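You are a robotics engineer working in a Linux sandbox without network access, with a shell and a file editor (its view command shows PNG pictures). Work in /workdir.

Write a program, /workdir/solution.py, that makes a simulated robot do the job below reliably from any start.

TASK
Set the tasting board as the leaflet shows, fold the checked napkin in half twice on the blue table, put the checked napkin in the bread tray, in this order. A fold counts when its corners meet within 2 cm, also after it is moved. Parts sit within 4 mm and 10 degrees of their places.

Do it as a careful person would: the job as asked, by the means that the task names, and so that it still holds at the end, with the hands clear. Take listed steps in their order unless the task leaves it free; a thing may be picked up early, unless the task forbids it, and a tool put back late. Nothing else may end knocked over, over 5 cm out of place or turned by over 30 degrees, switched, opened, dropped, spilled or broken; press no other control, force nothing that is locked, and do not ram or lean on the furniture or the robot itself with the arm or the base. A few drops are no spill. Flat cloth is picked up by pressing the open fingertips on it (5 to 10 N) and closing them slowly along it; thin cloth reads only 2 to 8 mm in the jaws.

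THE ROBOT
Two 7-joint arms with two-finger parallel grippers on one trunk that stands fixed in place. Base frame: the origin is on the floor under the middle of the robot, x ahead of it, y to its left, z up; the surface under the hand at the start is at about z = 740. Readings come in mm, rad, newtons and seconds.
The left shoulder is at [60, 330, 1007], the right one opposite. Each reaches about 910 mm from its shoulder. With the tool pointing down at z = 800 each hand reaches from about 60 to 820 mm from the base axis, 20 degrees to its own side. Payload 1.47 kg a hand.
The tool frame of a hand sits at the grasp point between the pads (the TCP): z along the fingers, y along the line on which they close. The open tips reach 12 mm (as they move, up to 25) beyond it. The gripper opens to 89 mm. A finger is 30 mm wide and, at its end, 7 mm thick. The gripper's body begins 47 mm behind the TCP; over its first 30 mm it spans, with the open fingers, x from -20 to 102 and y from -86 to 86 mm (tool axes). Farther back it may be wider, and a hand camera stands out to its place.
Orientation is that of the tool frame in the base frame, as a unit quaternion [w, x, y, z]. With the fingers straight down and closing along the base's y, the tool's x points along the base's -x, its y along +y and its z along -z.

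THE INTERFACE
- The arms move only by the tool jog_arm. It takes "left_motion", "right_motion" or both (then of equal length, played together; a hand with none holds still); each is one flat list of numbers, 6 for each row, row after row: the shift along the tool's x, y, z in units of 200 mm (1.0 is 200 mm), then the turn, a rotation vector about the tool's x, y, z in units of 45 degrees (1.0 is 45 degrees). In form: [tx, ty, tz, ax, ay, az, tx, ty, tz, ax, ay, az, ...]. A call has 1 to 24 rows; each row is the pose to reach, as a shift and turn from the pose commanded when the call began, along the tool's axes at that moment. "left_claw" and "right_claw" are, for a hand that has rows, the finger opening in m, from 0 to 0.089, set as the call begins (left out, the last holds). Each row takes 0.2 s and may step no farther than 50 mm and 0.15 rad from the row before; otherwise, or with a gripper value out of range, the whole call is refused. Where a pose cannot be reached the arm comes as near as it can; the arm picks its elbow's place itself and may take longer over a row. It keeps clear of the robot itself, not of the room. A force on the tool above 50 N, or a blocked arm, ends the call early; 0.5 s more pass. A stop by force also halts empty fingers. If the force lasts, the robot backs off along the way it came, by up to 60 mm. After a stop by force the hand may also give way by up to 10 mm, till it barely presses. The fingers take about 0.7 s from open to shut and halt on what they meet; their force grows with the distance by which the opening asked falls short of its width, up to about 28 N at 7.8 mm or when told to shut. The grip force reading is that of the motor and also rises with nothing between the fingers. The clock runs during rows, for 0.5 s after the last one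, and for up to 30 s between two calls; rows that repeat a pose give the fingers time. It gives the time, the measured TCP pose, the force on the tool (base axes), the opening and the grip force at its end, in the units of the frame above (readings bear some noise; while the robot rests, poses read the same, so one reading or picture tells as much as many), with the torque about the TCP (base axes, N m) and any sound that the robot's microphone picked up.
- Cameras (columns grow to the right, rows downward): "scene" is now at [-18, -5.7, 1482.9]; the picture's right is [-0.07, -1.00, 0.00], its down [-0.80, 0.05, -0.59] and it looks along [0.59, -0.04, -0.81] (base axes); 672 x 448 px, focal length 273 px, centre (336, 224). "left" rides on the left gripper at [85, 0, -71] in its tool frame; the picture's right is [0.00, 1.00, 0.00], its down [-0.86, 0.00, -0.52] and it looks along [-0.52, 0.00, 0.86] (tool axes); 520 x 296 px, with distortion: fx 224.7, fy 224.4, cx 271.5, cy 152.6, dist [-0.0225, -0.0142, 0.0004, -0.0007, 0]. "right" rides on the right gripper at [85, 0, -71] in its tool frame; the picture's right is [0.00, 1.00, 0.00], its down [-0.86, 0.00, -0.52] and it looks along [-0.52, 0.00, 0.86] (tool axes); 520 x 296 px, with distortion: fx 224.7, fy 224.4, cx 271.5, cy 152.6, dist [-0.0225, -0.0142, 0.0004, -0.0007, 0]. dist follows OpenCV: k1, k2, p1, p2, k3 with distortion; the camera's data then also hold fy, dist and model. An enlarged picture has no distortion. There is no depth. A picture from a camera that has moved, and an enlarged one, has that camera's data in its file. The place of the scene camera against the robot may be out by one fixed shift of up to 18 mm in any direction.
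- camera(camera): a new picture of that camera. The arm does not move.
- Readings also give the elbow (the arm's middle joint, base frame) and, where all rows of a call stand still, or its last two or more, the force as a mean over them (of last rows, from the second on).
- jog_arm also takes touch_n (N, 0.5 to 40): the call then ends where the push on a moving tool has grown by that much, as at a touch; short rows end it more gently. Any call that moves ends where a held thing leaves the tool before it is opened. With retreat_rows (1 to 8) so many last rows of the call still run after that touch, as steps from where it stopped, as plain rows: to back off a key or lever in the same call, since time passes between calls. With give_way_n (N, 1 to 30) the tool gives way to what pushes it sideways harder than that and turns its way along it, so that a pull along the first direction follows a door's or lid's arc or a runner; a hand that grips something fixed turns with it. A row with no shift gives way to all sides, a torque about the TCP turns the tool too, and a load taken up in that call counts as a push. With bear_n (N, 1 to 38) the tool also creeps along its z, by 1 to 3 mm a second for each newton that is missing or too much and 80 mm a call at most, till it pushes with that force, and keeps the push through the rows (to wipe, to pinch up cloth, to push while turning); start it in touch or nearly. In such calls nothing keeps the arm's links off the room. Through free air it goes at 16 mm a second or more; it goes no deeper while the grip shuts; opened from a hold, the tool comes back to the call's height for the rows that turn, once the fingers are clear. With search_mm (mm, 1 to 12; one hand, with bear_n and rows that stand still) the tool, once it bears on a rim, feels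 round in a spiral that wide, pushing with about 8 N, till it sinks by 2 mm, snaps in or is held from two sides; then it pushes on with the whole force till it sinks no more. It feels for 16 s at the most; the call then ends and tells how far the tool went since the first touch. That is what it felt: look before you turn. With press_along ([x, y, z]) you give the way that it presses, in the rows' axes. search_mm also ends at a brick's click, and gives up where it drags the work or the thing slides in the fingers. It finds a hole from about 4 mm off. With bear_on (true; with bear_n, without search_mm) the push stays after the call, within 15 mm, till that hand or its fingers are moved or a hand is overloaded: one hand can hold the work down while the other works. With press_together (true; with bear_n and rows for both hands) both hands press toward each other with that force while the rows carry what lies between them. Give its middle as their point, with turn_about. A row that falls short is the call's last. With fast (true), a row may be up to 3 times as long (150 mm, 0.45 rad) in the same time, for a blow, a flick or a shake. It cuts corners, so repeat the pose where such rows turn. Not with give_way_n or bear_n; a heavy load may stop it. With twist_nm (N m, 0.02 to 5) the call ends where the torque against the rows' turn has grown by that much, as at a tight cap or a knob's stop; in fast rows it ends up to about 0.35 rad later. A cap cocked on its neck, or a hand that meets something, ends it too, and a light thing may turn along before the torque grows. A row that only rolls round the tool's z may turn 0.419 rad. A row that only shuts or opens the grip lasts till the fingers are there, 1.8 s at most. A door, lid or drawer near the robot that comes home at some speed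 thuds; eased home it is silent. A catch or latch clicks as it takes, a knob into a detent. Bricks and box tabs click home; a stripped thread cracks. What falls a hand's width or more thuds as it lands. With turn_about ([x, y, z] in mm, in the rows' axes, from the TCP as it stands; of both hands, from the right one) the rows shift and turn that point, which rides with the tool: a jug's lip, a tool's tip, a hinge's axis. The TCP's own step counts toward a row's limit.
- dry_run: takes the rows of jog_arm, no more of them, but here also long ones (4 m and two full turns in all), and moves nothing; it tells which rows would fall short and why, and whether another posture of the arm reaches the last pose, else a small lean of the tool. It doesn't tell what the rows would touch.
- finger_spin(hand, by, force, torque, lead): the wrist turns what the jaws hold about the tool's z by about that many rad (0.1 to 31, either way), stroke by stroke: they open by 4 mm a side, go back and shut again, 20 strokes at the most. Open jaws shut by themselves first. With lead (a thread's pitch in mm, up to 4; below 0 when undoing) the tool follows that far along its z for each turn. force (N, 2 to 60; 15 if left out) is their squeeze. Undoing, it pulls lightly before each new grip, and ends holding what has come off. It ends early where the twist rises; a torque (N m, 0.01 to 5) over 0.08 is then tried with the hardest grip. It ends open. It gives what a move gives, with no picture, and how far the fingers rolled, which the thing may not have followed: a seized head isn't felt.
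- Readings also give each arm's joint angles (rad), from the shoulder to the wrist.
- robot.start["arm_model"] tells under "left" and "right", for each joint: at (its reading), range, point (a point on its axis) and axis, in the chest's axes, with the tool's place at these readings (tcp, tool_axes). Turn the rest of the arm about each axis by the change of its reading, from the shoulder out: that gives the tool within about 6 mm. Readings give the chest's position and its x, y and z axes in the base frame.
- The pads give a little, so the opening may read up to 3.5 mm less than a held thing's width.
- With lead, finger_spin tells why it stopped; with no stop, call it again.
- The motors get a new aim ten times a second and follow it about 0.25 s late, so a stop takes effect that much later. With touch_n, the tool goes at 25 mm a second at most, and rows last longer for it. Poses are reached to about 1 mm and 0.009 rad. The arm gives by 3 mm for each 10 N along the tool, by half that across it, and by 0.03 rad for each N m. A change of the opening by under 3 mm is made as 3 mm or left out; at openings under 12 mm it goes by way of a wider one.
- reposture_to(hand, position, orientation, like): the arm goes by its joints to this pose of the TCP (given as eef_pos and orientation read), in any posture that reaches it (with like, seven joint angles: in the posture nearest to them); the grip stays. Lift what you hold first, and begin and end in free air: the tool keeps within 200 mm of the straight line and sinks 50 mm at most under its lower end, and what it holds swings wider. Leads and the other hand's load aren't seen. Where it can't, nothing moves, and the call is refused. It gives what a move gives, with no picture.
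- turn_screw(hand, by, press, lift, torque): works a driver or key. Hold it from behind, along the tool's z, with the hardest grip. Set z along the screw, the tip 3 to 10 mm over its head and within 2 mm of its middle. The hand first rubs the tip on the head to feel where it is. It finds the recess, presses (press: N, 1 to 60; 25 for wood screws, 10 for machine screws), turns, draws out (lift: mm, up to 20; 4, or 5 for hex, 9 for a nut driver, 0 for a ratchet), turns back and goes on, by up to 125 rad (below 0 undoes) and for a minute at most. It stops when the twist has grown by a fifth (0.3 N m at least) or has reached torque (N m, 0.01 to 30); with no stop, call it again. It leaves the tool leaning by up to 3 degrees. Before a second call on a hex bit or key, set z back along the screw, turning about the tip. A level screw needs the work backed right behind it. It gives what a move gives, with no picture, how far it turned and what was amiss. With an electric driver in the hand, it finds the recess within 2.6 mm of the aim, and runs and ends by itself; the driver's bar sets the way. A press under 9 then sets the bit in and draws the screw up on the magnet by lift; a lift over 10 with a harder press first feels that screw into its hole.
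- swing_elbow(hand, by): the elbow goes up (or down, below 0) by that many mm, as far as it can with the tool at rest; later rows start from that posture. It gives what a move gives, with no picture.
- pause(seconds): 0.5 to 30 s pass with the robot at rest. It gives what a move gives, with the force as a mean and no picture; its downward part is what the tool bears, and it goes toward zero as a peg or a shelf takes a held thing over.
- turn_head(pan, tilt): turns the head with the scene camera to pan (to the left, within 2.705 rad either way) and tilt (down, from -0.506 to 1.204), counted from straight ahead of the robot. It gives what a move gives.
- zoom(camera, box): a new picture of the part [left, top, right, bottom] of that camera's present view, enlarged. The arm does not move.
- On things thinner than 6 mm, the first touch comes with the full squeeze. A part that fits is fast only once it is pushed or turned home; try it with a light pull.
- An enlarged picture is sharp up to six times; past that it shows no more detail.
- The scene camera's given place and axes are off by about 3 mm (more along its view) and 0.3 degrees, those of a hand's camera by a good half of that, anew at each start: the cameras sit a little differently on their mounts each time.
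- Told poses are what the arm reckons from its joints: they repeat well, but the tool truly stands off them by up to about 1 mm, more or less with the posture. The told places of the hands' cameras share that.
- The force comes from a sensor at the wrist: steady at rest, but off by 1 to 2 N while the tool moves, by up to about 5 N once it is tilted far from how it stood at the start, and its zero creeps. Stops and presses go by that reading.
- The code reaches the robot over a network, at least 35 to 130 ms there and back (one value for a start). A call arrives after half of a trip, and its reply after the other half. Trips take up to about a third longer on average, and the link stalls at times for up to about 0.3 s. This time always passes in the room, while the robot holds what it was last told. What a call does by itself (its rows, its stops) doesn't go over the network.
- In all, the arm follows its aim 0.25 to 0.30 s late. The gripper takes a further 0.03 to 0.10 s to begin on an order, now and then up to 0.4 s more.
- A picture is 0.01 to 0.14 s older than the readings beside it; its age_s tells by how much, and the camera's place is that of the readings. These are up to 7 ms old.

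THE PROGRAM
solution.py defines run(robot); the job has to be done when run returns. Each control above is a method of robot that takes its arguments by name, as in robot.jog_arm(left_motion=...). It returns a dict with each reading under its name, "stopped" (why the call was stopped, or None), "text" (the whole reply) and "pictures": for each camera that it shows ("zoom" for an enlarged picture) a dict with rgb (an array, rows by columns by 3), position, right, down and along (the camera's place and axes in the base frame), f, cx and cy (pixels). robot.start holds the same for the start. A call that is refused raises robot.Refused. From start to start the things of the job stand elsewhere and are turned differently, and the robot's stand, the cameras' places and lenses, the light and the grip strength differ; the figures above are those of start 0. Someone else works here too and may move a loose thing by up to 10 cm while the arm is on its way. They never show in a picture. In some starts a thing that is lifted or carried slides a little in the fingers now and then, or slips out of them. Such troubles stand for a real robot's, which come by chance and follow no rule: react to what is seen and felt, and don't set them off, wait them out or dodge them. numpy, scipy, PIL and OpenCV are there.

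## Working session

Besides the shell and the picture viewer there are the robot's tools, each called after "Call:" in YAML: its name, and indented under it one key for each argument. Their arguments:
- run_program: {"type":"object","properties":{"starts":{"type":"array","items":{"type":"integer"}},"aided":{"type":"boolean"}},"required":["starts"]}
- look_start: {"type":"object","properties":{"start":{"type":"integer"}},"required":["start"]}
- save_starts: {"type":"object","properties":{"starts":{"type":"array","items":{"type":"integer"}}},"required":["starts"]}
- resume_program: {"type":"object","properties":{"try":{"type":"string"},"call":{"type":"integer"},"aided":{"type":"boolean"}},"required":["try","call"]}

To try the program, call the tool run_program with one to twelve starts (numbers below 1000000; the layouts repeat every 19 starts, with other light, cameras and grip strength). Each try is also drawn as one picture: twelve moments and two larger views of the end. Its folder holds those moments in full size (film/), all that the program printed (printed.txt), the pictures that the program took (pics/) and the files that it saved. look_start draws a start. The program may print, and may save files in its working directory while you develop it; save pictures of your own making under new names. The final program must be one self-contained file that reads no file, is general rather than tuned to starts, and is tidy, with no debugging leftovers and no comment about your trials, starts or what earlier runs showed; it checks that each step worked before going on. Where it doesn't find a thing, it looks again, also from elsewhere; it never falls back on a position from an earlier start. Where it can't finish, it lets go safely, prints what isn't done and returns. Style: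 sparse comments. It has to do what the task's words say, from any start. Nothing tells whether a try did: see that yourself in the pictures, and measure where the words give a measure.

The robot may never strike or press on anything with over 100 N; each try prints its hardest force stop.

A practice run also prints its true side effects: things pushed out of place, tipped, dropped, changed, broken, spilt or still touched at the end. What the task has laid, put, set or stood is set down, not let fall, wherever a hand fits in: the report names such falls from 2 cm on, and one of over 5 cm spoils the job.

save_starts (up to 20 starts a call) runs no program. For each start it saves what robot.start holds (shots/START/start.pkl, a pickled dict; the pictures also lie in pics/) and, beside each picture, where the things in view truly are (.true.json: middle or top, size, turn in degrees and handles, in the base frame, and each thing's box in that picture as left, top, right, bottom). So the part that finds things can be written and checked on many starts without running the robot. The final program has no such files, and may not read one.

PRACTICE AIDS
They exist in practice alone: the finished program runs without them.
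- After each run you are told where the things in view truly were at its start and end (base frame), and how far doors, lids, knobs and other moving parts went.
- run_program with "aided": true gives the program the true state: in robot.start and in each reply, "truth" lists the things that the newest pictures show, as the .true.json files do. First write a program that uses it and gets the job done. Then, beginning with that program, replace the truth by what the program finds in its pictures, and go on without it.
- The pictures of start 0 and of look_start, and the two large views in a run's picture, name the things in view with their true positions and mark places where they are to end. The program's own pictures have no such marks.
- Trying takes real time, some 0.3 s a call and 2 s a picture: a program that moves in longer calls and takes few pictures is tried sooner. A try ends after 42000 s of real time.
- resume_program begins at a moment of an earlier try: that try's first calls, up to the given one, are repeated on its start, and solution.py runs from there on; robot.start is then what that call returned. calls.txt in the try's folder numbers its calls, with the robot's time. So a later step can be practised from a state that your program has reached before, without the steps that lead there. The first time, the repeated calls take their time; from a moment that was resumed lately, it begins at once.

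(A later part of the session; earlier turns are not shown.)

```bash
cd /workdir && cat src/napkin.py src/main.py src/cloth.py
```

```text
# ---------------------------------------------------------------- folding the napkin

SHUT = tip_reach(0)
BITE, OFF_MIDDLE = 33.0, 35.0


class Strip:
    """The once-folded napkin: u counts from its near end, v from its open edge to the crease."""

    def __init__(self, middle, angle=PI / 4):
        self.middle, self.angle = middle, angle
        self.along, self.across = heading(angle), heading(angle - PI / 2)

    def point(self, u, v, z=0.0):
        return self.middle + (u - NAPKIN / 2) * self.along + (v - NAPKIN / 4) * self.across + z * UP

    def hold(self, hand, p, degrees, lean):
        """The pose with the shut fingertips at p, turned by so many degrees against the strip."""
        return within_reach(hand, p, self.angle + math.radians(degrees), SHUT, lean)


def place_for_strip(view):
    """A free stretch of table on which both arms reach the once-folded napkin."""
    points = grid(CLOTH * UP, X, span(100, 1000, 4), Y, span(-600, 600, 4))
    rgb = view.sample(points)
    table = table_top(rgb)
    napkin = ndimage.binary_dilation(Cloth(view, [520, 0, CLOTH], 600, 2.0).covers(points), iterations=2)
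    free = ndimage.binary_closing(is_table(rgb) | napkin, iterations=2) | ~ndimage.binary_erosion(table, iterations=6)
    strips = Strip(grid(CLOTH * UP, X, span(440, 620, 5), Y, span(-160, 160, 5)).reshape(-1, 3))

    def room(mask, vs):
        inside = 4 * (ndimage.distance_transform_edt(mask) - ndimage.distance_transform_edt(~mask))
        covered = np.array([strips.point(u, v) for u in span(0, 375, 15) for v in vs])
        index = np.moveaxis((covered - points[0, 0])[..., :2] / 4, -1, 0)
        return ndimage.map_coordinates(inside, index, order=1, mode="nearest").min(0)

    cramped = np.maximum(25 - room(table, [-5, 185]), 0) + np.maximum(25 - room(free, span(-45, 195, 15)), 0)
    stretch = sum(np.maximum(apart(strips.point(u, 150), SHOULDERS[h]) - reach, 0)
                  for h, u, reach in ((R, 352, 760), (L, 210, 645), (L, 210, 660)))
    return Strip(strips.middle[np.argmin(3 * cramped + stretch + apart(strips.middle, [520, -20]) / 5)])


def pinch(arms, goals, gaps, drift=np.zeros(3)):
    """Presses the open fingertips on the cloth and closes them along it, gap by gap. Returns the poses at the pinch.

    With `drift` the hand moves along, a step ahead of the jaws, so that the finger on that side stays put.
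    """
    def pressing(way):
        now = {}
        for h, P in goals.items():
            down = axes(P)[:, 2]
            now[h] = shifted(P, drift * way + down * (arms.tcp(h)[2] - P[2]) / down[2])
        return now

    arms.touch_down(goals)
    arms.move(pressing(0), rest=3, bear_n=7)
    for gap in gaps:
        way = (gaps[0] - max(gap - 4, 3)) / 2
        arms.play({h: [P] for h, P in pressing(way).items()}, {h: gap for h in goals}, bear_n=7)
    arms.grip({h: 0 for h in goals}, rest=0)
    base = pressing(way)
    arms.move({h: shifted(P, 12 * UP) for h, P in base.items()})
    check_hold(arms, goals)
    return base


def check_hold(arms, hands):
    if not all(arms.holds(h) for h in hands):
        raise Failed("the napkin is not in the fingers")


def let_go(arms, hands):
    arms.grip({h: 24 for h in hands}, rest=2)
    arms.shift_by(hands, 100 * UP)


def pinch_fold(arms, hand, spot, inward, yaw):
    """Pinches a folded edge, shallowly so that the layers keep their places. Returns the pose and the way inward."""
    def over(p, turn=0.0):
        return fingertips_at(p, min(yaw + turn, 2 * PI + bearing(p - SHOULDERS[hand])), opening)

    spot, toward_camera, opening = at_height(spot, CLOTH + 6), -heading(yaw), BITE + 9
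    arms.follow({hand: [over(spot + 120 * UP), over(spot + 60 * UP)]}, {hand: opening}, rest=2)
    close = Cloth(arms.look(hand), spot, 110, 0.5)
    ends = [close.edge(spot + s * toward_camera, -inward, 30) for s in (-5, 55)]
    turn = wrap(bearing(ends[1] - ends[0]) - bearing(toward_camera))
    inward = heading(bearing(inward) + turn)
    goal = over(at_height(ends[0] + 5 * toward_camera + (BITE - opening / 2) * inward, CLOTH + 1), turn)
    return pinch(arms, {hand: goal}, [*np.arange(opening, 5, -4), 0], inward)[hand], inward


def middle_line(arms, napkin):
    """Poses for pinching the open napkin at both ends of its middle line, measured by the hands' cameras."""
    middle, angle, size = napkin.frame()
    ahead, left = heading(angle), heading(angle + PI / 2)
    outward, inward_yaw = {L: left, R: -left}, {L: PI / 2, R: 1.5 * PI}
    arms.move({h: pose(at_height(middle + o * (size[1] / 2 - 10), 890), inward_yaw[h] + angle)
               for h, o in outward.items()}, {L: 89, R: 89}, rest=2)
    seen, corners, spots, sign = [], [], {}, None
    for h, o in outward.items():
        arms.calibrate_hand(h)
        side = Cloth(arms.look(h), middle + o * size[1] / 2, 250)
        seen += [napkin.corner(o + ahead), napkin.corner(o - ahead)]
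        corners += [side.corner(o + ahead), side.corner(o - ahead)]
        spots[h], sign = side.check_line(side.edge(np.mean(corners[-2:], 0), o) - 20.5 * o, ahead, sign)
    if apart(seen, corners).max() > 22:
        raise Failed("the napkin is not where it was")
    turn = bearing(spots[L] - spots[R]) - PI / 2
    goals = {h: fingertips_at(p, inward_yaw[h] + turn, 40) for h, p in spots.items()}
    arms.move({h: shifted(P, 45 * UP) for h, P in goals.items()}, {L: 40, R: 40}, rest=1)
    for h, o in outward.items():
        close, edge = Cloth(arms.look(h), spots[h], 70, 0.5), spots[h] + 20.5 * o
        if apart([close.edge(edge, o, 10), close.check_line(spots[h], ahead, sign)[0]], [edge, spots[h]]).max() > 4:
            raise Failed("the napkin is not where it was")
    arms.calibrate_scene(napkin.view, seen, corners)
    return goals


def first_fold(arms):
    """Lifts the napkin by its middle line, turns it and lays it down doubled; the right hand keeps hold."""
    arms.park(yaws={L: PI / 2, R: 1.5 * PI})
    napkin = find_napkin(arms, folds=0)
    strip = place_for_strip(arms.look("scene"))
    base = pinch(arms, middle_line(arms, napkin), [40, 14, 0])
    centre, turn = (base[L][:3] + base[R][:3]) / 2, strip.angle - base[L][3]
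    way = [(centre + t * (strip.point(180, -67) - centre), t, 197) for t in np.linspace(0, 1, 6)]
    way += [(strip.point(180, v), 1, z) for v, z in ((-42, 168), (9, 122), (60, 71), (103, 34), (137, 14), (158, 10))]
    routes = {h: [] for h in HANDS}
    for (p, share, z), (h, P) in itertools.product(way, base.items()):
        tips = p + Rotation.from_rotvec(share * turn * UP).apply(P[:3] - centre)
        routes[h].append(within_reach(h, at_height(tips, P[2] - SHUT + z), P[3] + share * turn, SHUT))
    arms.follow(routes, step=20)
    let_go(arms, [L])
    return strip


def take_open_corner(arms, strip):
    """Stands the strip's near end on edge with the right hand, so that the left can grip both layers by their faces."""
    def raised(u, v, share):
        return foot + Rotation.from_rotvec(-share * PI / 2 * hinge).apply(strip.point(u, v) - foot)

    foot, hinge, left = strip.point(10, 0), heading(strip.angle - PI / 4), heading(strip.angle + PI / 4)
    raising = [strip.hold(R, raised(20, 158, t) + 10 * (1 - t) * UP, 180 - 45 * t, -0.6 * t * hinge)
               for t in span(0, 1, 0.25)]
    arms.follow({R: raising[1:]}, step=15, rest=2)
    goal = strip.hold(L, raised(31, 52, 1) - 4 * left, 135, hinge)
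    before = shifted(goal, -55 * axes(goal)[:, 2])
    approach = [pose(at_height(before[:3] + 40 * hinge + 190 * left, 900), goal[3]),
                shifted(before, 40 * left + 50 * UP), before]
    arms.follow({L: approach[:2]}, {L: 85})
    arms.last = arms.robot.swing_elbow(hand=L, by=300)
    arms.move({L: before})
    arms.move({L: goal}, step=15, rest=1)
    for opening in (60, 40, 20, 0, 0):
        arms.grip({L: opening}, rest=0)
    try:
        check_hold(arms, HANDS)
    except Failed:
        arms.grip({L: 60})
        arms.follow({L: approach[::-1]})
        arms.follow({R: raising[::-1]}, step=15)
        raise


def flip(arms, strip):
    """Carries the strip's near end over onto its far end, by the crease and by the open corner."""
    crease = [(130, 146, 120, 90, 0.55), (200, 151, 125, 65, 0.45), (280, 150, 95, 40, 0.25),
              (337, 149, 45, 28, 0.05), (352, 149, 14, 25, 0)]
    corner = [(110, 49, 100, 0.3, 0), (200, 49, 125, 0.33, 0), (280, 48, 95, 0.4, 0.15),
              (332, 47, 45, 0.45, 0.25), (347, 47, 18, 0.45, 0.25)]
    along, across = strip.along, strip.across
    arms.follow({R: [strip.hold(R, strip.point(*p), turn, -lean * across) for *p, turn, lean in crease],
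                 L: [strip.hold(L, strip.point(*p), 90, lean * across - back * along) for *p, lean, back in corner]},
                step=20)
    arms.grip({L: 16, R: 24}, rest=1)
    out = -arms.tool(L)[:, 2]
    away = {R: (25 * UP, 70 * UP - 20 * along, 130 * UP - 120 * along),
            L: (25 * out + 10 * along, 70 * out + 20 * along, 150 * out - 40 * across)}
    arms.follow({h: [shifted(arms.pose(h), step) for step in away[h]] for h in HANDS}, step=15)


def second_fold(arms, strip):
    """Folds the strip in half, taking hold of its crease again if it has slipped. Returns how it is turned."""
    arms.park([L] if arms.holds(R) else HANDS)
    seen = Strip(*find_napkin(arms, 1, strip.angle).frame(strip.angle)[:2])
    if not arms.holds(R) or apart(seen.middle, strip.middle) > 20:
        strip = Strip(seen.point(175, 92), seen.angle)
        let_go(arms, [R])
        pinch_fold(arms, R, strip.point(20, 176), -strip.across, strip.angle + PI)
    take_open_corner(arms, strip)
    flip(arms, strip)
    arms.park()
    return find_napkin(arms, 2, strip.angle).frame(strip.angle)[1]


def fold_napkin(arms):
    """Folds the napkin twice. Returns the bearing from its second fold to its loose ends."""
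    strip = attempt(arms, lambda _: first_fold(arms))
    return attempt(arms, lambda _: second_fold(arms, strip), 3)


# ---------------------------------------------------------------- putting the napkin in the tray

TRAY_SIZE, TRAY_RIM = (255.0, 255.0), 770.0


class Tray:
    """The bread tray; `way` is the direction across it that points most to the left."""

    def __init__(self, view):
        centre, angle = find_block(view, TRAY_SIZE, TRAY_RIM, "tray")
        marks = outline_marks(view, centre, angle, TRAY_SIZE)
        self.centre, angle, _ = fit_edges(view, centre, angle, marks, (14, 6, 4), 2.0)
        self.way = heading(wrap(angle, PI / 2, PI / 2))
        self.side = np.cross(UP, self.way)

    def distance(self, p):
        """How far p is outside the tray's outline."""
        return np.abs((p - self.centre) @ np.c_[self.way, self.side]).max(-1) - TRAY_SIZE[0] / 2

    def has_moved(self, view):
        ground = grid(at_height(self.centre, TABLE), self.way, span(-110, 110, 5), self.side, span(-110, 110, 5))
        return is_table(view.sample(ground)).mean() > 0.06


def tow(start, outward, tray):
    """Poses that draw the napkin behind the hand, round in a curve and over the rim, and square it in the tray.

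    `outward` is the bearing that its held edge faces; held off the middle, it trails at a slant.
    """
    trail, slant = math.hypot(73, OFF_MIDDLE), math.atan2(OFF_MIDDLE, 73)
    turn, way = outward + 0.8 * slant, heading(bearing(tray.way) + 0.4 * slant)
    middle, yaw, route = start[:3] - trail * heading(turn), start[3] - turn, []
    for _ in range(300):
        rest = tray.centre - 10 * way - middle
        ahead, aside = rest @ way, rest @ np.cross(UP, way)
        if ahead < 2:
            break
        steer = math.atan2(aside, max(35, 0.35 * ahead)) if ahead > 35 else 0.65 * slant
        turn += np.clip(bearing(way) + steer - turn, -0.078, 0.078)
        middle = middle + 5 * heading(turn)
        hand = middle + trail * heading(turn)
        lift = min(np.interp(ahead, [5, 50], [15, 50]), np.interp(tray.distance(hand), [45, 90], [50, 20]))
        route.append(pose(at_height(hand, start[2] + lift), yaw + turn))
    return route[::-4][::-1]


def put_in_tray(arms, angle):
    """Takes the folded napkin by its second fold and draws it, low, into the tray."""
    def look():
        arms.park(yaws={L: 1.5 * PI})
        tray, napkin = arms.find(Tray, L, 430), find_napkin(arms, 2, angle)
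        return tray, napkin, np.mean(tray.distance(napkin.points) < 0) > 0.95

    def carry(_):
        nonlocal angle
        tray, napkin, done = look()
        if done:
            return
        middle, angle, size = napkin.frame(angle)
        spot = middle - heading(angle) * size[0] / 2 + heading(angle - PI / 2) * OFF_MIDDLE
        base, inward = pinch_fold(arms, L, spot, heading(angle), angle + 1.5 * PI)
        route = tow(base, bearing(inward) + PI, tray)
        rim = max(1, int(np.argmax([tray.distance(P[:3]) < 75 for P in route])))
        try:
            arms.follow({L: route[:rim]}, step=20)
            check_hold(arms, [L])
            if tray.has_moved(arms.look("scene")):
                raise Failed("the tray is not where it was")
            arms.follow({L: route[rim - 1:]}, step=20)
        finally:
            angle += arms.pose(L)[3] - base[3]
        let_go(arms, [L])
        if not look()[2]:
            raise Failed("the napkin does not lie in the tray")

    attempt(arms, carry)


# ---------------------------------------------------------------- the job

def run(robot):
    arms = Arms(robot)
    to_do = ["set the tasting board", "fold the napkin", "put the napkin in the tray"]
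    try:
        arms.calibrate_hand(R)
        arms.park([L])
        set_board(arms)
        to_do.pop(0)
        angle = fold_napkin(arms)
        to_do.pop(0)
        put_in_tray(arms, angle)
    except (Failed, robot.Refused) as problem:
        print(f"Stopped: {problem}. Not done: {', '.join(to_do)}.")
        with contextlib.suppress(Failed, robot.Refused):
            make_safe(arms)
            arms.park()


# ---------------------------------------------------------------- seeing the napkin

NAPKIN, CHECK = 360.0, 15.0
CLOTH = TABLE + 1


def largest(mask):
    labels, count = ndimage.label(mask)
    return labels == 1 + np.argmax(np.bincount(labels.ravel())[1:]) if count else mask


class Cloth:
    """The napkin's outline and checks as a picture shows them around a point."""

    def __init__(self, view, near, radius, step=1.0):
        self.view, self.origin, self.radius, self.step = view, np.array(near, float), radius, step
        steps = span(-radius, radius, step)
        points = grid(self.origin, X, steps, Y, steps)
        r, g, b = channels(cv2.GaussianBlur(view.sample(points), (0, 0), 0.8))
        red = ndimage.binary_opening((r > 2 * g) & (g < 1.4 * b) & (r > 25), np.ones((int(4 / step),) * 2))
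        near_red = ndimage.distance_transform_edt(~red) * step < 25 if red.any() else red
        mask = near_red & (r > 0.88 * b) & ((g < 1.33 * b) | (r > 2 * g)) & ((r > 1.3 * g) | (r > 60))
        mask = ndimage.binary_opening(mask & view.sees(points), np.ones((int(3 / step),) * 2))
        self.mask = ndimage.binary_fill_holes(largest(ndimage.binary_closing(mask, np.ones((3, 3)))))
        self.points = points[self.mask]
        self.area = len(self.points) * step ** 2

    def frame(self, turn=0.0):
        """Middle, turn (the one nearest to `turn`) and size of the rectangle round the outline."""
        angle = wrap(math.radians(cv2.minAreaRect(self.points[:, :2].astype(np.float32))[2]), turn, PI / 2)
        ahead, left = heading(angle), heading(angle + PI / 2)
        uv = (self.points - self.origin) @ np.array([ahead, left]).T
        middle = (uv.min(0) + uv.max(0)) / 2
        return self.origin + middle[0] * ahead + middle[1] * left, angle, np.ptp(uv, axis=0)

    def corner(self, outward):
        if not self.area:
            raise Failed("the napkin is not where it was")
        return self.points[np.argmax(self.points @ outward)] + 0.5 * self.step * unit(outward)

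    def covers(self, points):
        index = ((points - self.origin)[..., :2] + self.radius) / self.step
        return ndimage.map_coordinates(self.mask.astype(np.float32), np.moveaxis(index, -1, 0), order=1) > 0.5

    def edge(self, p, outward, reach=25.0):
        """Where the outline crosses the line through p, within `reach` of it."""
        steps = span(-reach, reach, self.step / 2)
        inside = self.covers(p + steps[:, None] * outward)
        if not inside.any() or inside[-1]:
            raise Failed("the napkin's edge is not where it was")
        return p + steps[np.flatnonzero(inside)[-1]] * outward

    def check_line(self, p, along, sign=None):
        """The border between two checks nearest to p, and its sign: +1 where red follows white."""
        steps = span(-2.2 * CHECK, 2.2 * CHECK, 0.5)
        r, g, b = channels(self.view.sample(grid(p, along, steps, np.cross(UP, along), span(-10, 10, 0.5))))
        redness, window = np.log(r / g).mean(1), np.hanning(len(steps))
        wave = np.sum(window * (redness - np.average(redness, weights=window)) * np.exp(-1j * PI * steps / CHECK))
        rising = -np.angle(wave) * CHECK / PI - CHECK / 2
        offsets = {1: wrap(rising, 0, 2 * CHECK), -1: wrap(rising + CHECK, 0, 2 * CHECK)}
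        sign = sign or min(offsets, key=lambda s: abs(offsets[s]))
        return p + offsets[sign] * along, sign


def find_napkin(arms, folds, turn=0.0):
    """The napkin, which has to have the size that so many folds give it."""
    def outline(view):
        napkin = Cloth(view, [520, 100, CLOTH + 4 * folds], 600, 2.0)
        if napkin.area < 8000:
            raise Failed("the napkin is not in sight")
        middle, _, size = napkin.frame()
        radius = np.linalg.norm(size) / 2 + 10
        napkin = Cloth(arms.look(view.camera, middle, radius), middle, radius + 20)
        wanted = NAPKIN / np.array([[1, 1], [1, 2], [2, 2]][folds])
        if np.abs(napkin.frame(turn)[2] - 1.03 * wanted).max() > 25 or napkin.area < 0.8 * wanted.prod():
            raise Failed(f"the napkin does not lie {('open', 'folded once', 'folded twice')[folds]}")
        return napkin

    return arms.find(outline, L, 60)
```

```bash
cd /workdir && ls runs/103_start104/ runs/103_start104/pics | head -150; cat runs/103_start104/printed.txt; cat dev/off.py; cat dev/logged.py dev/m_log.py dev/common.py dev/m_board.py
```

```text
runs/103_start104/:
calls.txt
film
film.png
log.txt
pics
printed.txt
solution.py

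runs/103_start104/pics:
000_left.json
000_left.png
000_right.json
000_right.png
000_scene.json
000_scene.png
001_zoom.json
001_zoom.png
009_zoom.json
009_zoom.png
010_zoom.json
010_zoom.png
011_zoom.json
011_zoom.png
012_zoom.json
012_zoom.png
017_right.json
017_right.png
020_zoom.json
020_zoom.png
021_zoom.json
021_zoom.png
022_zoom.json
022_zoom.png
023_zoom.json
023_zoom.png
028_zoom.json
028_zoom.png
033_right.json
033_right.png
036_right.json
036_right.png
040_right.json
040_right.png
050_zoom.json
050_zoom.png
053_zoom.json
053_zoom.png
054_zoom.json
054_zoom.png
055_zoom.json
055_zoom.png
056_zoom.json
056_zoom.png
061_zoom.json
061_zoom.png
066_right.json
066_right.png
069_right.json
069_right.png
073_right.json
073_right.png
089_zoom.json
089_zoom.png
092_zoom.json
092_zoom.png
093_zoom.json
093_zoom.png
094_zoom.json
094_zoom.png
095_zoom.json
095_zoom.png
100_zoom.json
100_zoom.png
104_right.json
104_right.png
108_right.json
108_right.png
111_right.json
111_right.png
122_zoom.json
122_zoom.png
124_zoom.json
124_zoom.png
125_zoom.json
125_zoom.png
126_zoom.json
126_zoom.png
127_zoom.json
127_zoom.png
132_zoom.json
132_zoom.png
137_right.json
137_right.png
140_right.json
140_right.png
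144_right.json
144_right.png
154_zoom.json
154_zoom.png
156_zoom.json
156_zoom.png
157_zoom.json
157_zoom.png
158_zoom.json
158_zoom.png
159_zoom.json
159_zoom.png
164_zoom.json
164_zoom.png
166_zoom.json
166_zoom.png
182_zoom.json
182_zoom.png
183_zoom.json
183_zoom.png
184_zoom.json
184_zoom.png
185_zoom.json
185_zoom.png
191_zoom.json
191_zoom.png
196_zoom.json
196_zoom.png
200_zoom.json
200_zoom.png
215_zoom.json
215_zoom.png
216_zoom.json
216_zoom.png
217_zoom.json
217_zoom.png
218_zoom.json
218_zoom.png
223_zoom.json
223_zoom.png
228_zoom.json
228_zoom.png
232_zoom.json
232_zoom.png
236_zoom.json
236_zoom.png
248_zoom.json
248_zoom.png
261_zoom.json
261_zoom.png
272_zoom.json
272_zoom.png
283_zoom.json
283_zoom.png
an arm was stopped: stopped in row 16 (right hand): the held thing left the tool; the commanded pose is now the measured one; trying again
the card is not in the hand; trying again
the white card cannot be laid flat; trying again
the white card cannot be laid flat; trying again
Stopped: the white card cannot be laid flat. Not done: set the tasting board, fold the napkin, put the napkin in the tray.
import sys,json,glob,math,numpy as np,cv2
sys.path.insert(0,'/workdir/dev')
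def use(*fs):
    g=sys._getframe(1).f_globals
    for f in fs: exec(compile(open(f'/workdir/src/{f}.py').read(),f,'exec'),g)
    globals().update({k:v for k,v in g.items() if k[0]!='_'})
def pic(f):
    j=json.load(open(f[:-4]+'.json')); j['rgb']=cv2.imread(f)[...,::-1].copy(); return j
def zooms(run): return sorted(glob.glob(f'/workdir/runs/{run}/pics/*zoom.png'))
def view(f,cam,shift=0.0):
    v=View(pic(f),shift); v.rgb*=colour_gain(pic(f.rsplit('/',1)[0]+f'/000_{cam}.png')['rgb']); return v
def show(ims,cols=None,name='m'):
    ims=[np.clip(i,0,255).astype(np.uint8) for i in ims]; ims=[np.dstack([i]*3) if i.ndim==2 else i for i in ims]
    cols=cols or len(ims); h=max(i.shape[0] for i in ims); w=max(i.shape[1] for i in ims); M=np.zeros((h*-(-len(ims)//cols),w*cols,3),np.uint8)
    for k,i in enumerate(ims): M[h*(k//cols):h*(k//cols)+i.shape[0],w*(k%cols):w*(k%cols)+i.shape[1]]=i
    cv2.imwrite(f'/workdir/pics/{name}.png',M[...,::-1])
MOUNT=np.array([[0,1,0],[-0.857,0,-0.516],[-0.516,0,0.857]])
def tool_of(v): 
    u,_,w=np.linalg.svd(v.axes.T@MOUNT); return u@w
def hand_view(f,shift):
    v=view(f,'right'); R=tool_of(v); tcp=v.eye-R@[85,0,-71]; v.eye=v.eye+R@shift; return v,tcp,R
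def mosaics(run):
    Z=[f for f in zooms(run) if pic(f)['position'][2]>1400]; out=[]; i=0
    while i+3<len(Z):
        P=[pic(f) for f in Z[i:i+4]]
        if len({p['f'] for p in P})==1 and abs(P[0]['cx']-P[1]['cx']-672)<3:
            v=View(dict(P[0],rgb=np.vstack([np.hstack([P[0]['rgb'],P[1]['rgb']]),np.hstack([P[2]['rgb'],P[3]['rgb']])]))); v.rgb*=colour_gain(pic(f'/workdir/runs/{run}/pics/000_scene.png')['rgb']); v.name=Z[i][-12:-9]; out.append(v); i+=4
        else: i+=1
    return out
class Fake:
    def __init__(s,v): s.v=v
    def park(s,*a,**k): pass
    def look(s,*a,**k): return s.v


class Logged:
    def __init__(s, robot):
        s.r = robot; s.f = open('log.txt', 'w'); s.n = 0; s.start = robot.start; s.Refused = robot.Refused
    def __getattr__(s, k):
        fn = getattr(s.r, k)
        def call(**a):
            import sys
            fr = sys._getframe(1); names = []
            while fr and len(names) < 4 and fr.f_code.co_name != 'run':
                if fr.f_code.co_name not in ('play', 'follow', 'move', 'shift_by', '<lambda>', 'attempt', '<listcomp>', '<dictcomp>'): names.append(fr.f_code.co_name)
                fr = fr.f_back
            r = fn(**a); s.n += 1
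            t = f"{s.n} {k[:6]} {'<'.join(names)}"
            for h in ('left', 'right'):
                if h + '_motion' in a and h + '_eef_pos' in r:
                    t += f" | {h[0]} {np.round(r[h+'_eef_pos'],1).tolist()} F{np.round(r[h+'_wrist_force'],1).tolist()} w{r[h+'_width']}"
            if r.get('stopped'): t += ' STOP ' + r['stopped'][:70]
            s.f.write(t + '\n'); s.f.flush()
            return r
        return call


_run=run
def run(robot): _run(Logged(robot))


def variant(n):
    import os
    k=0
    while True:
        try: os.close(os.open(f'/tmp/variant_{k}',os.O_CREAT|os.O_EXCL)); return k%n
        except FileExistsError: k+=1
def truth(robot,name):
    for t in robot.camera(camera='scene')['truth']:
        if t['name']==name: return t
def corners(robot): return np.array(truth(robot,'checked napkin')['own_corners'],float)
def report(robot,tag,d,c):
    C=corners(robot); m=C.mean(0); I=lambda v:np.round(v).astype(int).tolist()
    print(tag,'d',I((C-m)@d),'c',I((C-m)@c),'z',I(C[:,2]-741),'SPREAD',round(max(np.linalg.norm(p-q) for p in C for q in C))); return C
def local(robot,tag,S,d,c):
    C=corners(robot)-S; print(tag,[[int(round(p@d+180)),int(round(p@c+90)),int(p[2])] for p in C]); return C
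def tips(p,yaw,lean=(0,0),opening=0):
    P=pose(p,yaw,lean); return shifted(P,-axes(P)[:,2]*tip_reach(opening))
class Resumed:
    def __init__(s, robot):
        s.r = robot; pics = {c: robot.camera(camera=c)['pictures'][c] for c in ('scene', 'left', 'right')}
        s.start = dict(robot.pause(seconds=0.5), pictures=pics)
    def __getattr__(s, k): return getattr(s.r, k)


_pd = press_down
def press_down(arms, goal, depth, below):
    m, c = _pd(arms, goal, depth, below)
    print(f'[{m:.1f} {c[0]:.0f},{c[1]:.0f}]' if abs(m) > 2 else '.', end=''); return m, c
_rh = rim_in_hand
def rim_in_hand(arms, view, e):
    r = _rh(arms, view, e)
    if np.abs(r - e).max() > 2.5: print('rim', (r - e).round(1), end='')
    return r
COUNTS=[]
_rb = refit_board
def refit_board(arms, view, board, wells, slots):
    r=_rb(arms, view, board, wells, slots)
    if r is None: print('nofit', end=' ')
    return r
_ff=fit_flat_card
def fit_flat_card(v,f,c):
    r=_ff(v,f,c); print('face',f.mean(0)[:2].round(),len(f),r and round(math.degrees(r[1]))); return r
_se=Survey.search
def search(self,arms,found):
    if not found(): print('SEARCH',end=' ')
    return _se(self,arms,found)
Survey.search=search
def run(robot):
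    arms = Arms(Logged(robot))
    try:
        arms.calibrate_hand(R); arms.park(['left'])
        set_board(arms); arms.park([R]); print('DONE')
    except (Failed, robot.Refused) as e: print('FAILED', e)
```

```bash
cd /workdir && sed -n 145,232p runs/103_start104/log.txt | cut -c1-200
```

```text
145 jog_ar settle<pick_card<place_card<set_board | r [272.4, -307.6, 831.0] F[0.5, -0.1, 0.7] w21.6
146 jog_ar settle<pick_card<place_card<set_board | r [272.4, -307.6, 831.0] F[0.5, 0.1, 0.7] w21.6
147 jog_ar pick_card<place_card<set_board | r [271.5, -308.2, 803.2] F[0.4, 0.1, 0.5] w21.6
148 jog_ar grip<pick_card<place_card<set_board | r [271.2, -308.3, 803.2] F[-0.7, 0.2, 0.6] w2.8
149 jog_ar place_card<set_board | r [271.9, -307.8, 820.8] F[0.8, 0.2, -0.1] w2.8
150 jog_ar carry_along<place_card<set_board | r [289.8, -309.7, 833.6] F[0.4, -0.3, 0.4] w0.0 STOP stopped in row 16 (right hand): the held thing left the tool; the comm
151 jog_ar make_safe<set_board | l [260.1, 599.9, 960.0] F[0.1, 0.0, 0.1] w88.8
152 jog_ar grip<make_safe<set_board | r [289.9, -309.7, 833.7] F[0.5, -0.2, 0.6] w24.1
153 jog_ar make_safe<set_board | r [289.0, -309.5, 915.2] F[0.4, -0.4, 0.7] w24.1
154 jog_ar park<__init__<survey<set_board | r [261.1, -601.0, 959.7] F[0.7, 0.0, 0.8] w24.1
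155 repost park<__init__<survey<set_board
156 zoom look<__init__<survey<set_board
157 zoom look<__init__<survey<set_board
158 zoom look<__init__<survey<set_board
159 zoom look<__init__<survey<set_board
160 jog_ar rise<travel<place_card<set_board | r [260.2, -599.7, 959.7] F[0.5, -0.4, 0.5] w24.1
161 jog_ar travel<place_card<set_board | r [612.7, -451.9, 918.1] F[0.3, -0.5, 0.2] w20.7
162 jog_ar look_at_slot<place_card<set_board | r [612.7, -449.5, 846.7] F[0.7, -0.2, 0.7] w20.7
163 jog_ar grip<look_at_slot<place_card<set_board | r [612.7, -449.6, 846.8] F[0.7, -0.3, 0.6] w20.7
164 zoom look<look_at_slot<place_card<set_board
165 jog_ar rise<travel<find_standing_card<pick_card | r [613.3, -449.7, 914.0] F[0.0, 0.0, 0.1] w20.7
166 jog_ar travel<find_standing_card<pick_card<place_card | r [348.8, -269.9, 914.4] F[0.6, 0.4, 1.0] w20.7
167 jog_ar find_standing_card<pick_card<place_card<set_board | r [348.9, -271.2, 869.9] F[0.5, -0.2, 0.5] w20.7
168 zoom look<find_standing_card<pick_card<place_card
169 jog_ar rise<travel<look_at_card<lay_card_ready | r [349.3, -270.9, 916.4] F[0.3, 0.2, 0.6] w20.7
170 jog_ar travel<look_at_card<lay_card_ready<pick_card | r [348.4, -271.3, 913.6] F[0.6, 0.0, 0.6] w54.0
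171 jog_ar look_at_card<lay_card_ready<pick_card<place_card | r [308.3, -271.5, 879.8] F[0.6, -0.2, 0.7] w54.0
172 zoom look<look_at_card<lay_card_ready<pick_card
173 jog_ar rise<travel<lay_card_ready<pick_card | r [307.9, -271.6, 915.1] F[0.8, -0.1, 0.4] w54.0
174 jog_ar travel<lay_card_ready<pick_card<place_card | r [369.5, -281.5, 915.5] F[0.3, -0.2, 0.5] w54.0
175 jog_ar grip_edges<lay_card_ready<pick_card<place_card | r [370.7, -281.7, 812.7] F[0.5, 0.0, 0.2] w54.0
176 jog_ar touch_down<grip_edges<lay_card_ready<pick_card | r [371.1, -282.3, 774.1] F[-0.2, 0.3, 0.5] w54.0
177 jog_ar touch_down<grip_edges<lay_card_ready<pick_card | r [370.1, -281.8, 762.6] F[0.3, -0.3, 1.6] w54.0 STOP stopped in row 1 (right hand): the force on the tool changed by as muc
178 jog_ar grip_edges<lay_card_ready<pick_card<place_card | r [371.0, -281.6, 762.2] F[0.3, -0.1, 0.9] w54.0
179 jog_ar grip_edges<lay_card_ready<pick_card<place_card | r [372.1, -282.5, 762.6] F[0.4, -0.4, 0.5] w54.0
180 jog_ar grip<grip_edges<lay_card_ready<pick_card | r [372.6, -282.0, 764.5] F[0.3, -0.1, 5.2] w36.1
181 jog_ar make_safe<set_board | l [260.0, 599.9, 960.0] F[-0.1, 0.2, 0.4] w88.8
182 jog_ar make_safe<set_board | r [371.4, -282.1, 913.3] F[0.6, 0.0, -0.1] w36.1
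183 jog_ar park<__init__<survey<set_board | r [259.8, -600.3, 960.4] F[0.7, -0.2, 0.6] w36.1
184 repost park<__init__<survey<set_board
185 zoom look<__init__<survey<set_board
186 zoom look<__init__<survey<set_board
187 zoom look<__init__<survey<set_board
188 zoom look<__init__<survey<set_board
189 jog_ar rise<travel<place_card<set_board | r [260.5, -599.7, 960.0] F[0.2, -0.3, 0.6] w36.1
190 jog_ar travel<place_card<set_board | r [611.1, -450.3, 916.6] F[0.5, -0.1, 0.4] w22.1
191 jog_ar look_at_slot<place_card<set_board | r [614.3, -449.4, 846.6] F[0.3, -0.3, 0.4] w22.1
192 jog_ar grip<look_at_slot<place_card<set_board | r [614.3, -449.4, 846.5] F[0.3, -0.1, 0.6] w22.1
193 zoom look<look_at_slot<place_card<set_board
194 jog_ar rise<travel<find_standing_card<pick_card | r [613.2, -449.7, 914.3] F[0.0, 0.0, 0.2] w22.1
195 jog_ar travel<find_standing_card<pick_card<place_card | r [425.9, -299.6, 915.3] F[0.2, 0.0, 0.2] w22.1
196 jog_ar find_standing_card<pick_card<place_card<set_board | r [426.8, -299.4, 870.0] F[0.4, 0.0, 0.0] w22.1
197 zoom look<find_standing_card<pick_card<place_card
198 jog_ar rise<travel<look_at_card<lay_card_ready | r [426.3, -299.7, 914.7] F[0.4, -0.2, 0.3] w22.1
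199 jog_ar travel<look_at_card<lay_card_ready<pick_card | r [426.8, -299.0, 915.8] F[0.4, 0.0, 0.6] w54.0
200 jog_ar look_at_card<lay_card_ready<pick_card<place_card | r [397.4, -328.6, 879.5] F[0.4, 0.2, 0.5] w54.0
201 zoom look<look_at_card<lay_card_ready<pick_card
202 jog_ar rise<travel<look_at_card<lay_card_ready | r [397.1, -328.2, 914.6] F[0.2, -0.2, 0.1] w54.0
203 jog_ar travel<look_at_card<lay_card_ready<pick_card | r [449.9, -313.6, 915.2] F[0.8, 0.2, 0.6] w54.0
204 jog_ar look_at_card<lay_card_ready<pick_card<place_card | r [438.6, -351.5, 880.0] F[0.1, 0.1, 0.5] w54.0
205 zoom look<look_at_card<lay_card_ready<pick_card
206 jog_ar rise<travel<drag_card<lay_card_ready | r [439.1, -351.3, 915.2] F[0.3, -0.4, 0.4] w54.0
207 jog_ar travel<drag_card<lay_card_ready<pick_card | r [448.7, -313.8, 915.3] F[0.7, 0.2, 0.3] w0.0
208 jog_ar drag_card<lay_card_ready<pick_card<place_card | r [448.6, -313.7, 868.9] F[0.7, 0.0, 0.7] w0.0
209 jog_ar drag_card<lay_card_ready<pick_card<place_card | r [448.6, -313.0, 767.6] F[-0.3, 0.2, 2.9] w0.0 STOP stopped in row 3 (right hand): the force on the tool changed by as muc
210 jog_ar drag_card<lay_card_ready<pick_card<place_card | r [449.1, -312.9, 767.5] F[-0.5, 0.1, 3.7] w0.0
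211 jog_ar drag_card<lay_card_ready<pick_card<place_card | r [469.4, -249.7, 767.2] F[-0.8, -0.2, 4.5] w0.0
212 jog_ar rise<travel<look_at_card<lay_card_ready | r [469.0, -250.6, 913.4] F[0.4, 0.1, 0.1] w0.0
213 jog_ar travel<look_at_card<lay_card_ready<pick_card | r [470.3, -249.6, 915.5] F[0.1, 0.1, 0.9] w54.0
214 jog_ar look_at_card<lay_card_ready<pick_card<place_card | r [469.7, -210.7, 880.0] F[0.5, 0.1, 0.8] w54.0
215 zoom look<look_at_card<lay_card_ready<pick_card
216 jog_ar rise<travel<drag_card<lay_card_ready | r [469.8, -210.9, 915.2] F[0.8, 0.1, 0.8] w54.0
217 jog_ar travel<drag_card<lay_card_ready<pick_card | r [473.7, -251.7, 915.1] F[0.6, 0.6, 0.6] w0.0
218 jog_ar travel<drag_card<lay_card_ready<pick_card | r [473.7, -253.0, 915.1] F[0.6, 0.1, 0.3] w0.0
219 jog_ar drag_card<lay_card_ready<pick_card<place_card | r [474.0, -254.1, 869.3] F[0.1, 0.0, 0.7] w0.0
220 jog_ar drag_card<lay_card_ready<pick_card<place_card | r [473.1, -253.9, 767.3] F[0.3, -0.3, 1.9] w0.0 STOP stopped in row 3 (right hand): the force on the tool changed by as muc
221 jog_ar drag_card<lay_card_ready<pick_card<place_card | r [474.1, -253.5, 767.3] F[0.6, -0.4, 4.8] w0.0
222 jog_ar drag_card<lay_card_ready<pick_card<place_card | r [470.9, -250.5, 767.2] F[1.8, -1.1, 5.0] w0.0
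223 jog_ar rise<travel<look_at_card<lay_card_ready | r [469.4, -250.6, 913.5] F[0.7, -0.3, 0.3] w0.0
224 jog_ar travel<look_at_card<lay_card_ready<pick_card | r [470.6, -249.9, 914.3] F[0.2, -0.1, 0.6] w54.0
225 jog_ar travel<look_at_card<lay_card_ready<pick_card | r [470.5, -250.0, 916.3] F[0.7, -0.4, 0.7] w54.0
226 jog_ar look_at_card<lay_card_ready<pick_card<place_card | r [469.9, -209.9, 878.8] F[0.8, -0.3, 0.8] w54.0
227 zoom look<look_at_card<lay_card_ready<pick_card
228 jog_ar rise<travel<drag_card<lay_card_ready | r [468.9, -210.4, 915.7] F[0.8, 0.0, 0.4] w54.0
229 jog_ar travel<drag_card<lay_card_ready<pick_card | r [471.1, -249.4, 914.6] F[0.6, 0.1, 0.7] w0.0
230 jog_ar drag_card<lay_card_ready<pick_card<place_card | r [471.6, -249.4, 869.5] F[0.2, 0.1, 0.5] w0.0
231 jog_ar drag_card<lay_card_ready<pick_card<place_card | r [470.5, -250.4, 767.4] F[0.3, -0.3, 1.3] w0.0 STOP stopped in row 3 (right hand): the force on the tool changed by as muc
232 jog_ar drag_card<lay_card_ready<pick_card<place_card | r [471.3, -250.3, 767.3] F[-0.4, -0.5, 3.5] w0.0
```

```bash
cd /workdir && cat dev/mont.py; P=runs/103_start104/pics; python3 dev/mont.py pics/m.png 3 0.6 $P/164_zoom.png $P/166_zoom.png $P/191_zoom.png $P/196_zoom.png $P/200_zoom.png $P/223_zoom.png $P/228_zoom.png $P/232_zoom.png $P/236_zoom.png; ls $P | tail -30 | tr '\n' ' '; head -30 runs/103_start104/calls.txt | cut -c1-150
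```

```text
import sys, glob
from PIL import Image, ImageDraw
out=sys.argv[1]; cols=int(sys.argv[2]); sc=float(sys.argv[3]); fs=sys.argv[4:]
ims=[Image.open(f).convert('RGB') for f in fs]
ims=[i.resize((int(i.width*sc),int(i.height*sc)),Image.LANCZOS) for i in ims]
w=max(i.width for i in ims);h=max(i.height for i in ims)
rows=(len(ims)+cols-1)//cols
M=Image.new('RGB',(w*cols,h*rows))
for k,i in enumerate(ims):
    ImageDraw.Draw(i).text((3,3),fs[k].split('/')[-1][:-4],fill=(255,255,0))
    M.paste(i,(w*(k%cols),h*(k//cols)))
M.save(out)
373_zoom.json 373_zoom.png 384_zoom.json 384_zoom.png 398_zoom.json 398_zoom.png 399_zoom.json 399_zoom.png 400_zoom.json 400_zoom.png 401_zoom.json 401_zoom.png 406_zoom.json 406_zoom.png 410_zoom.json 410_zoom.png 414_zoom.json 414_zoom.png 418_zoom.json 418_zoom.png 430_zoom.json 430_zoom.png 443_zoom.json 443_zoom.png 453_zoom.json 453_zoom.png 464_zoom.json 464_zoom.png 477_zoom.json 477_zoom.png 1 0.1 s zoom
2 5.4 s jog_arm
3 6.4 s jog_arm
4 7.5 s reposture_to
5 10.9 s jog_arm
6 12.4 s reposture_to
7 12.4 s zoom
8 12.5 s zoom
9 12.5 s zoom
10 12.6 s zoom
11 14.9 s jog_arm
12 18.2 s jog_arm
13 20.3 s jog_arm
14 20.4 s camera
15 23.9 s jog_arm
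16 24.0 s zoom
17 24.0 s zoom
18 24.1 s zoom
19 24.2 s zoom
20 27.2 s jog_arm
21 29.2 s jog_arm
22 30.1 s jog_arm
23 30.2 s zoom
24 30.9 s jog_arm
25 32.9 s jog_arm
26 34.6 s jog_arm
27 34.7 s camera
28 36.1 s jog_arm
29 36.8 s jog_arm
30 36.9 s camera
```

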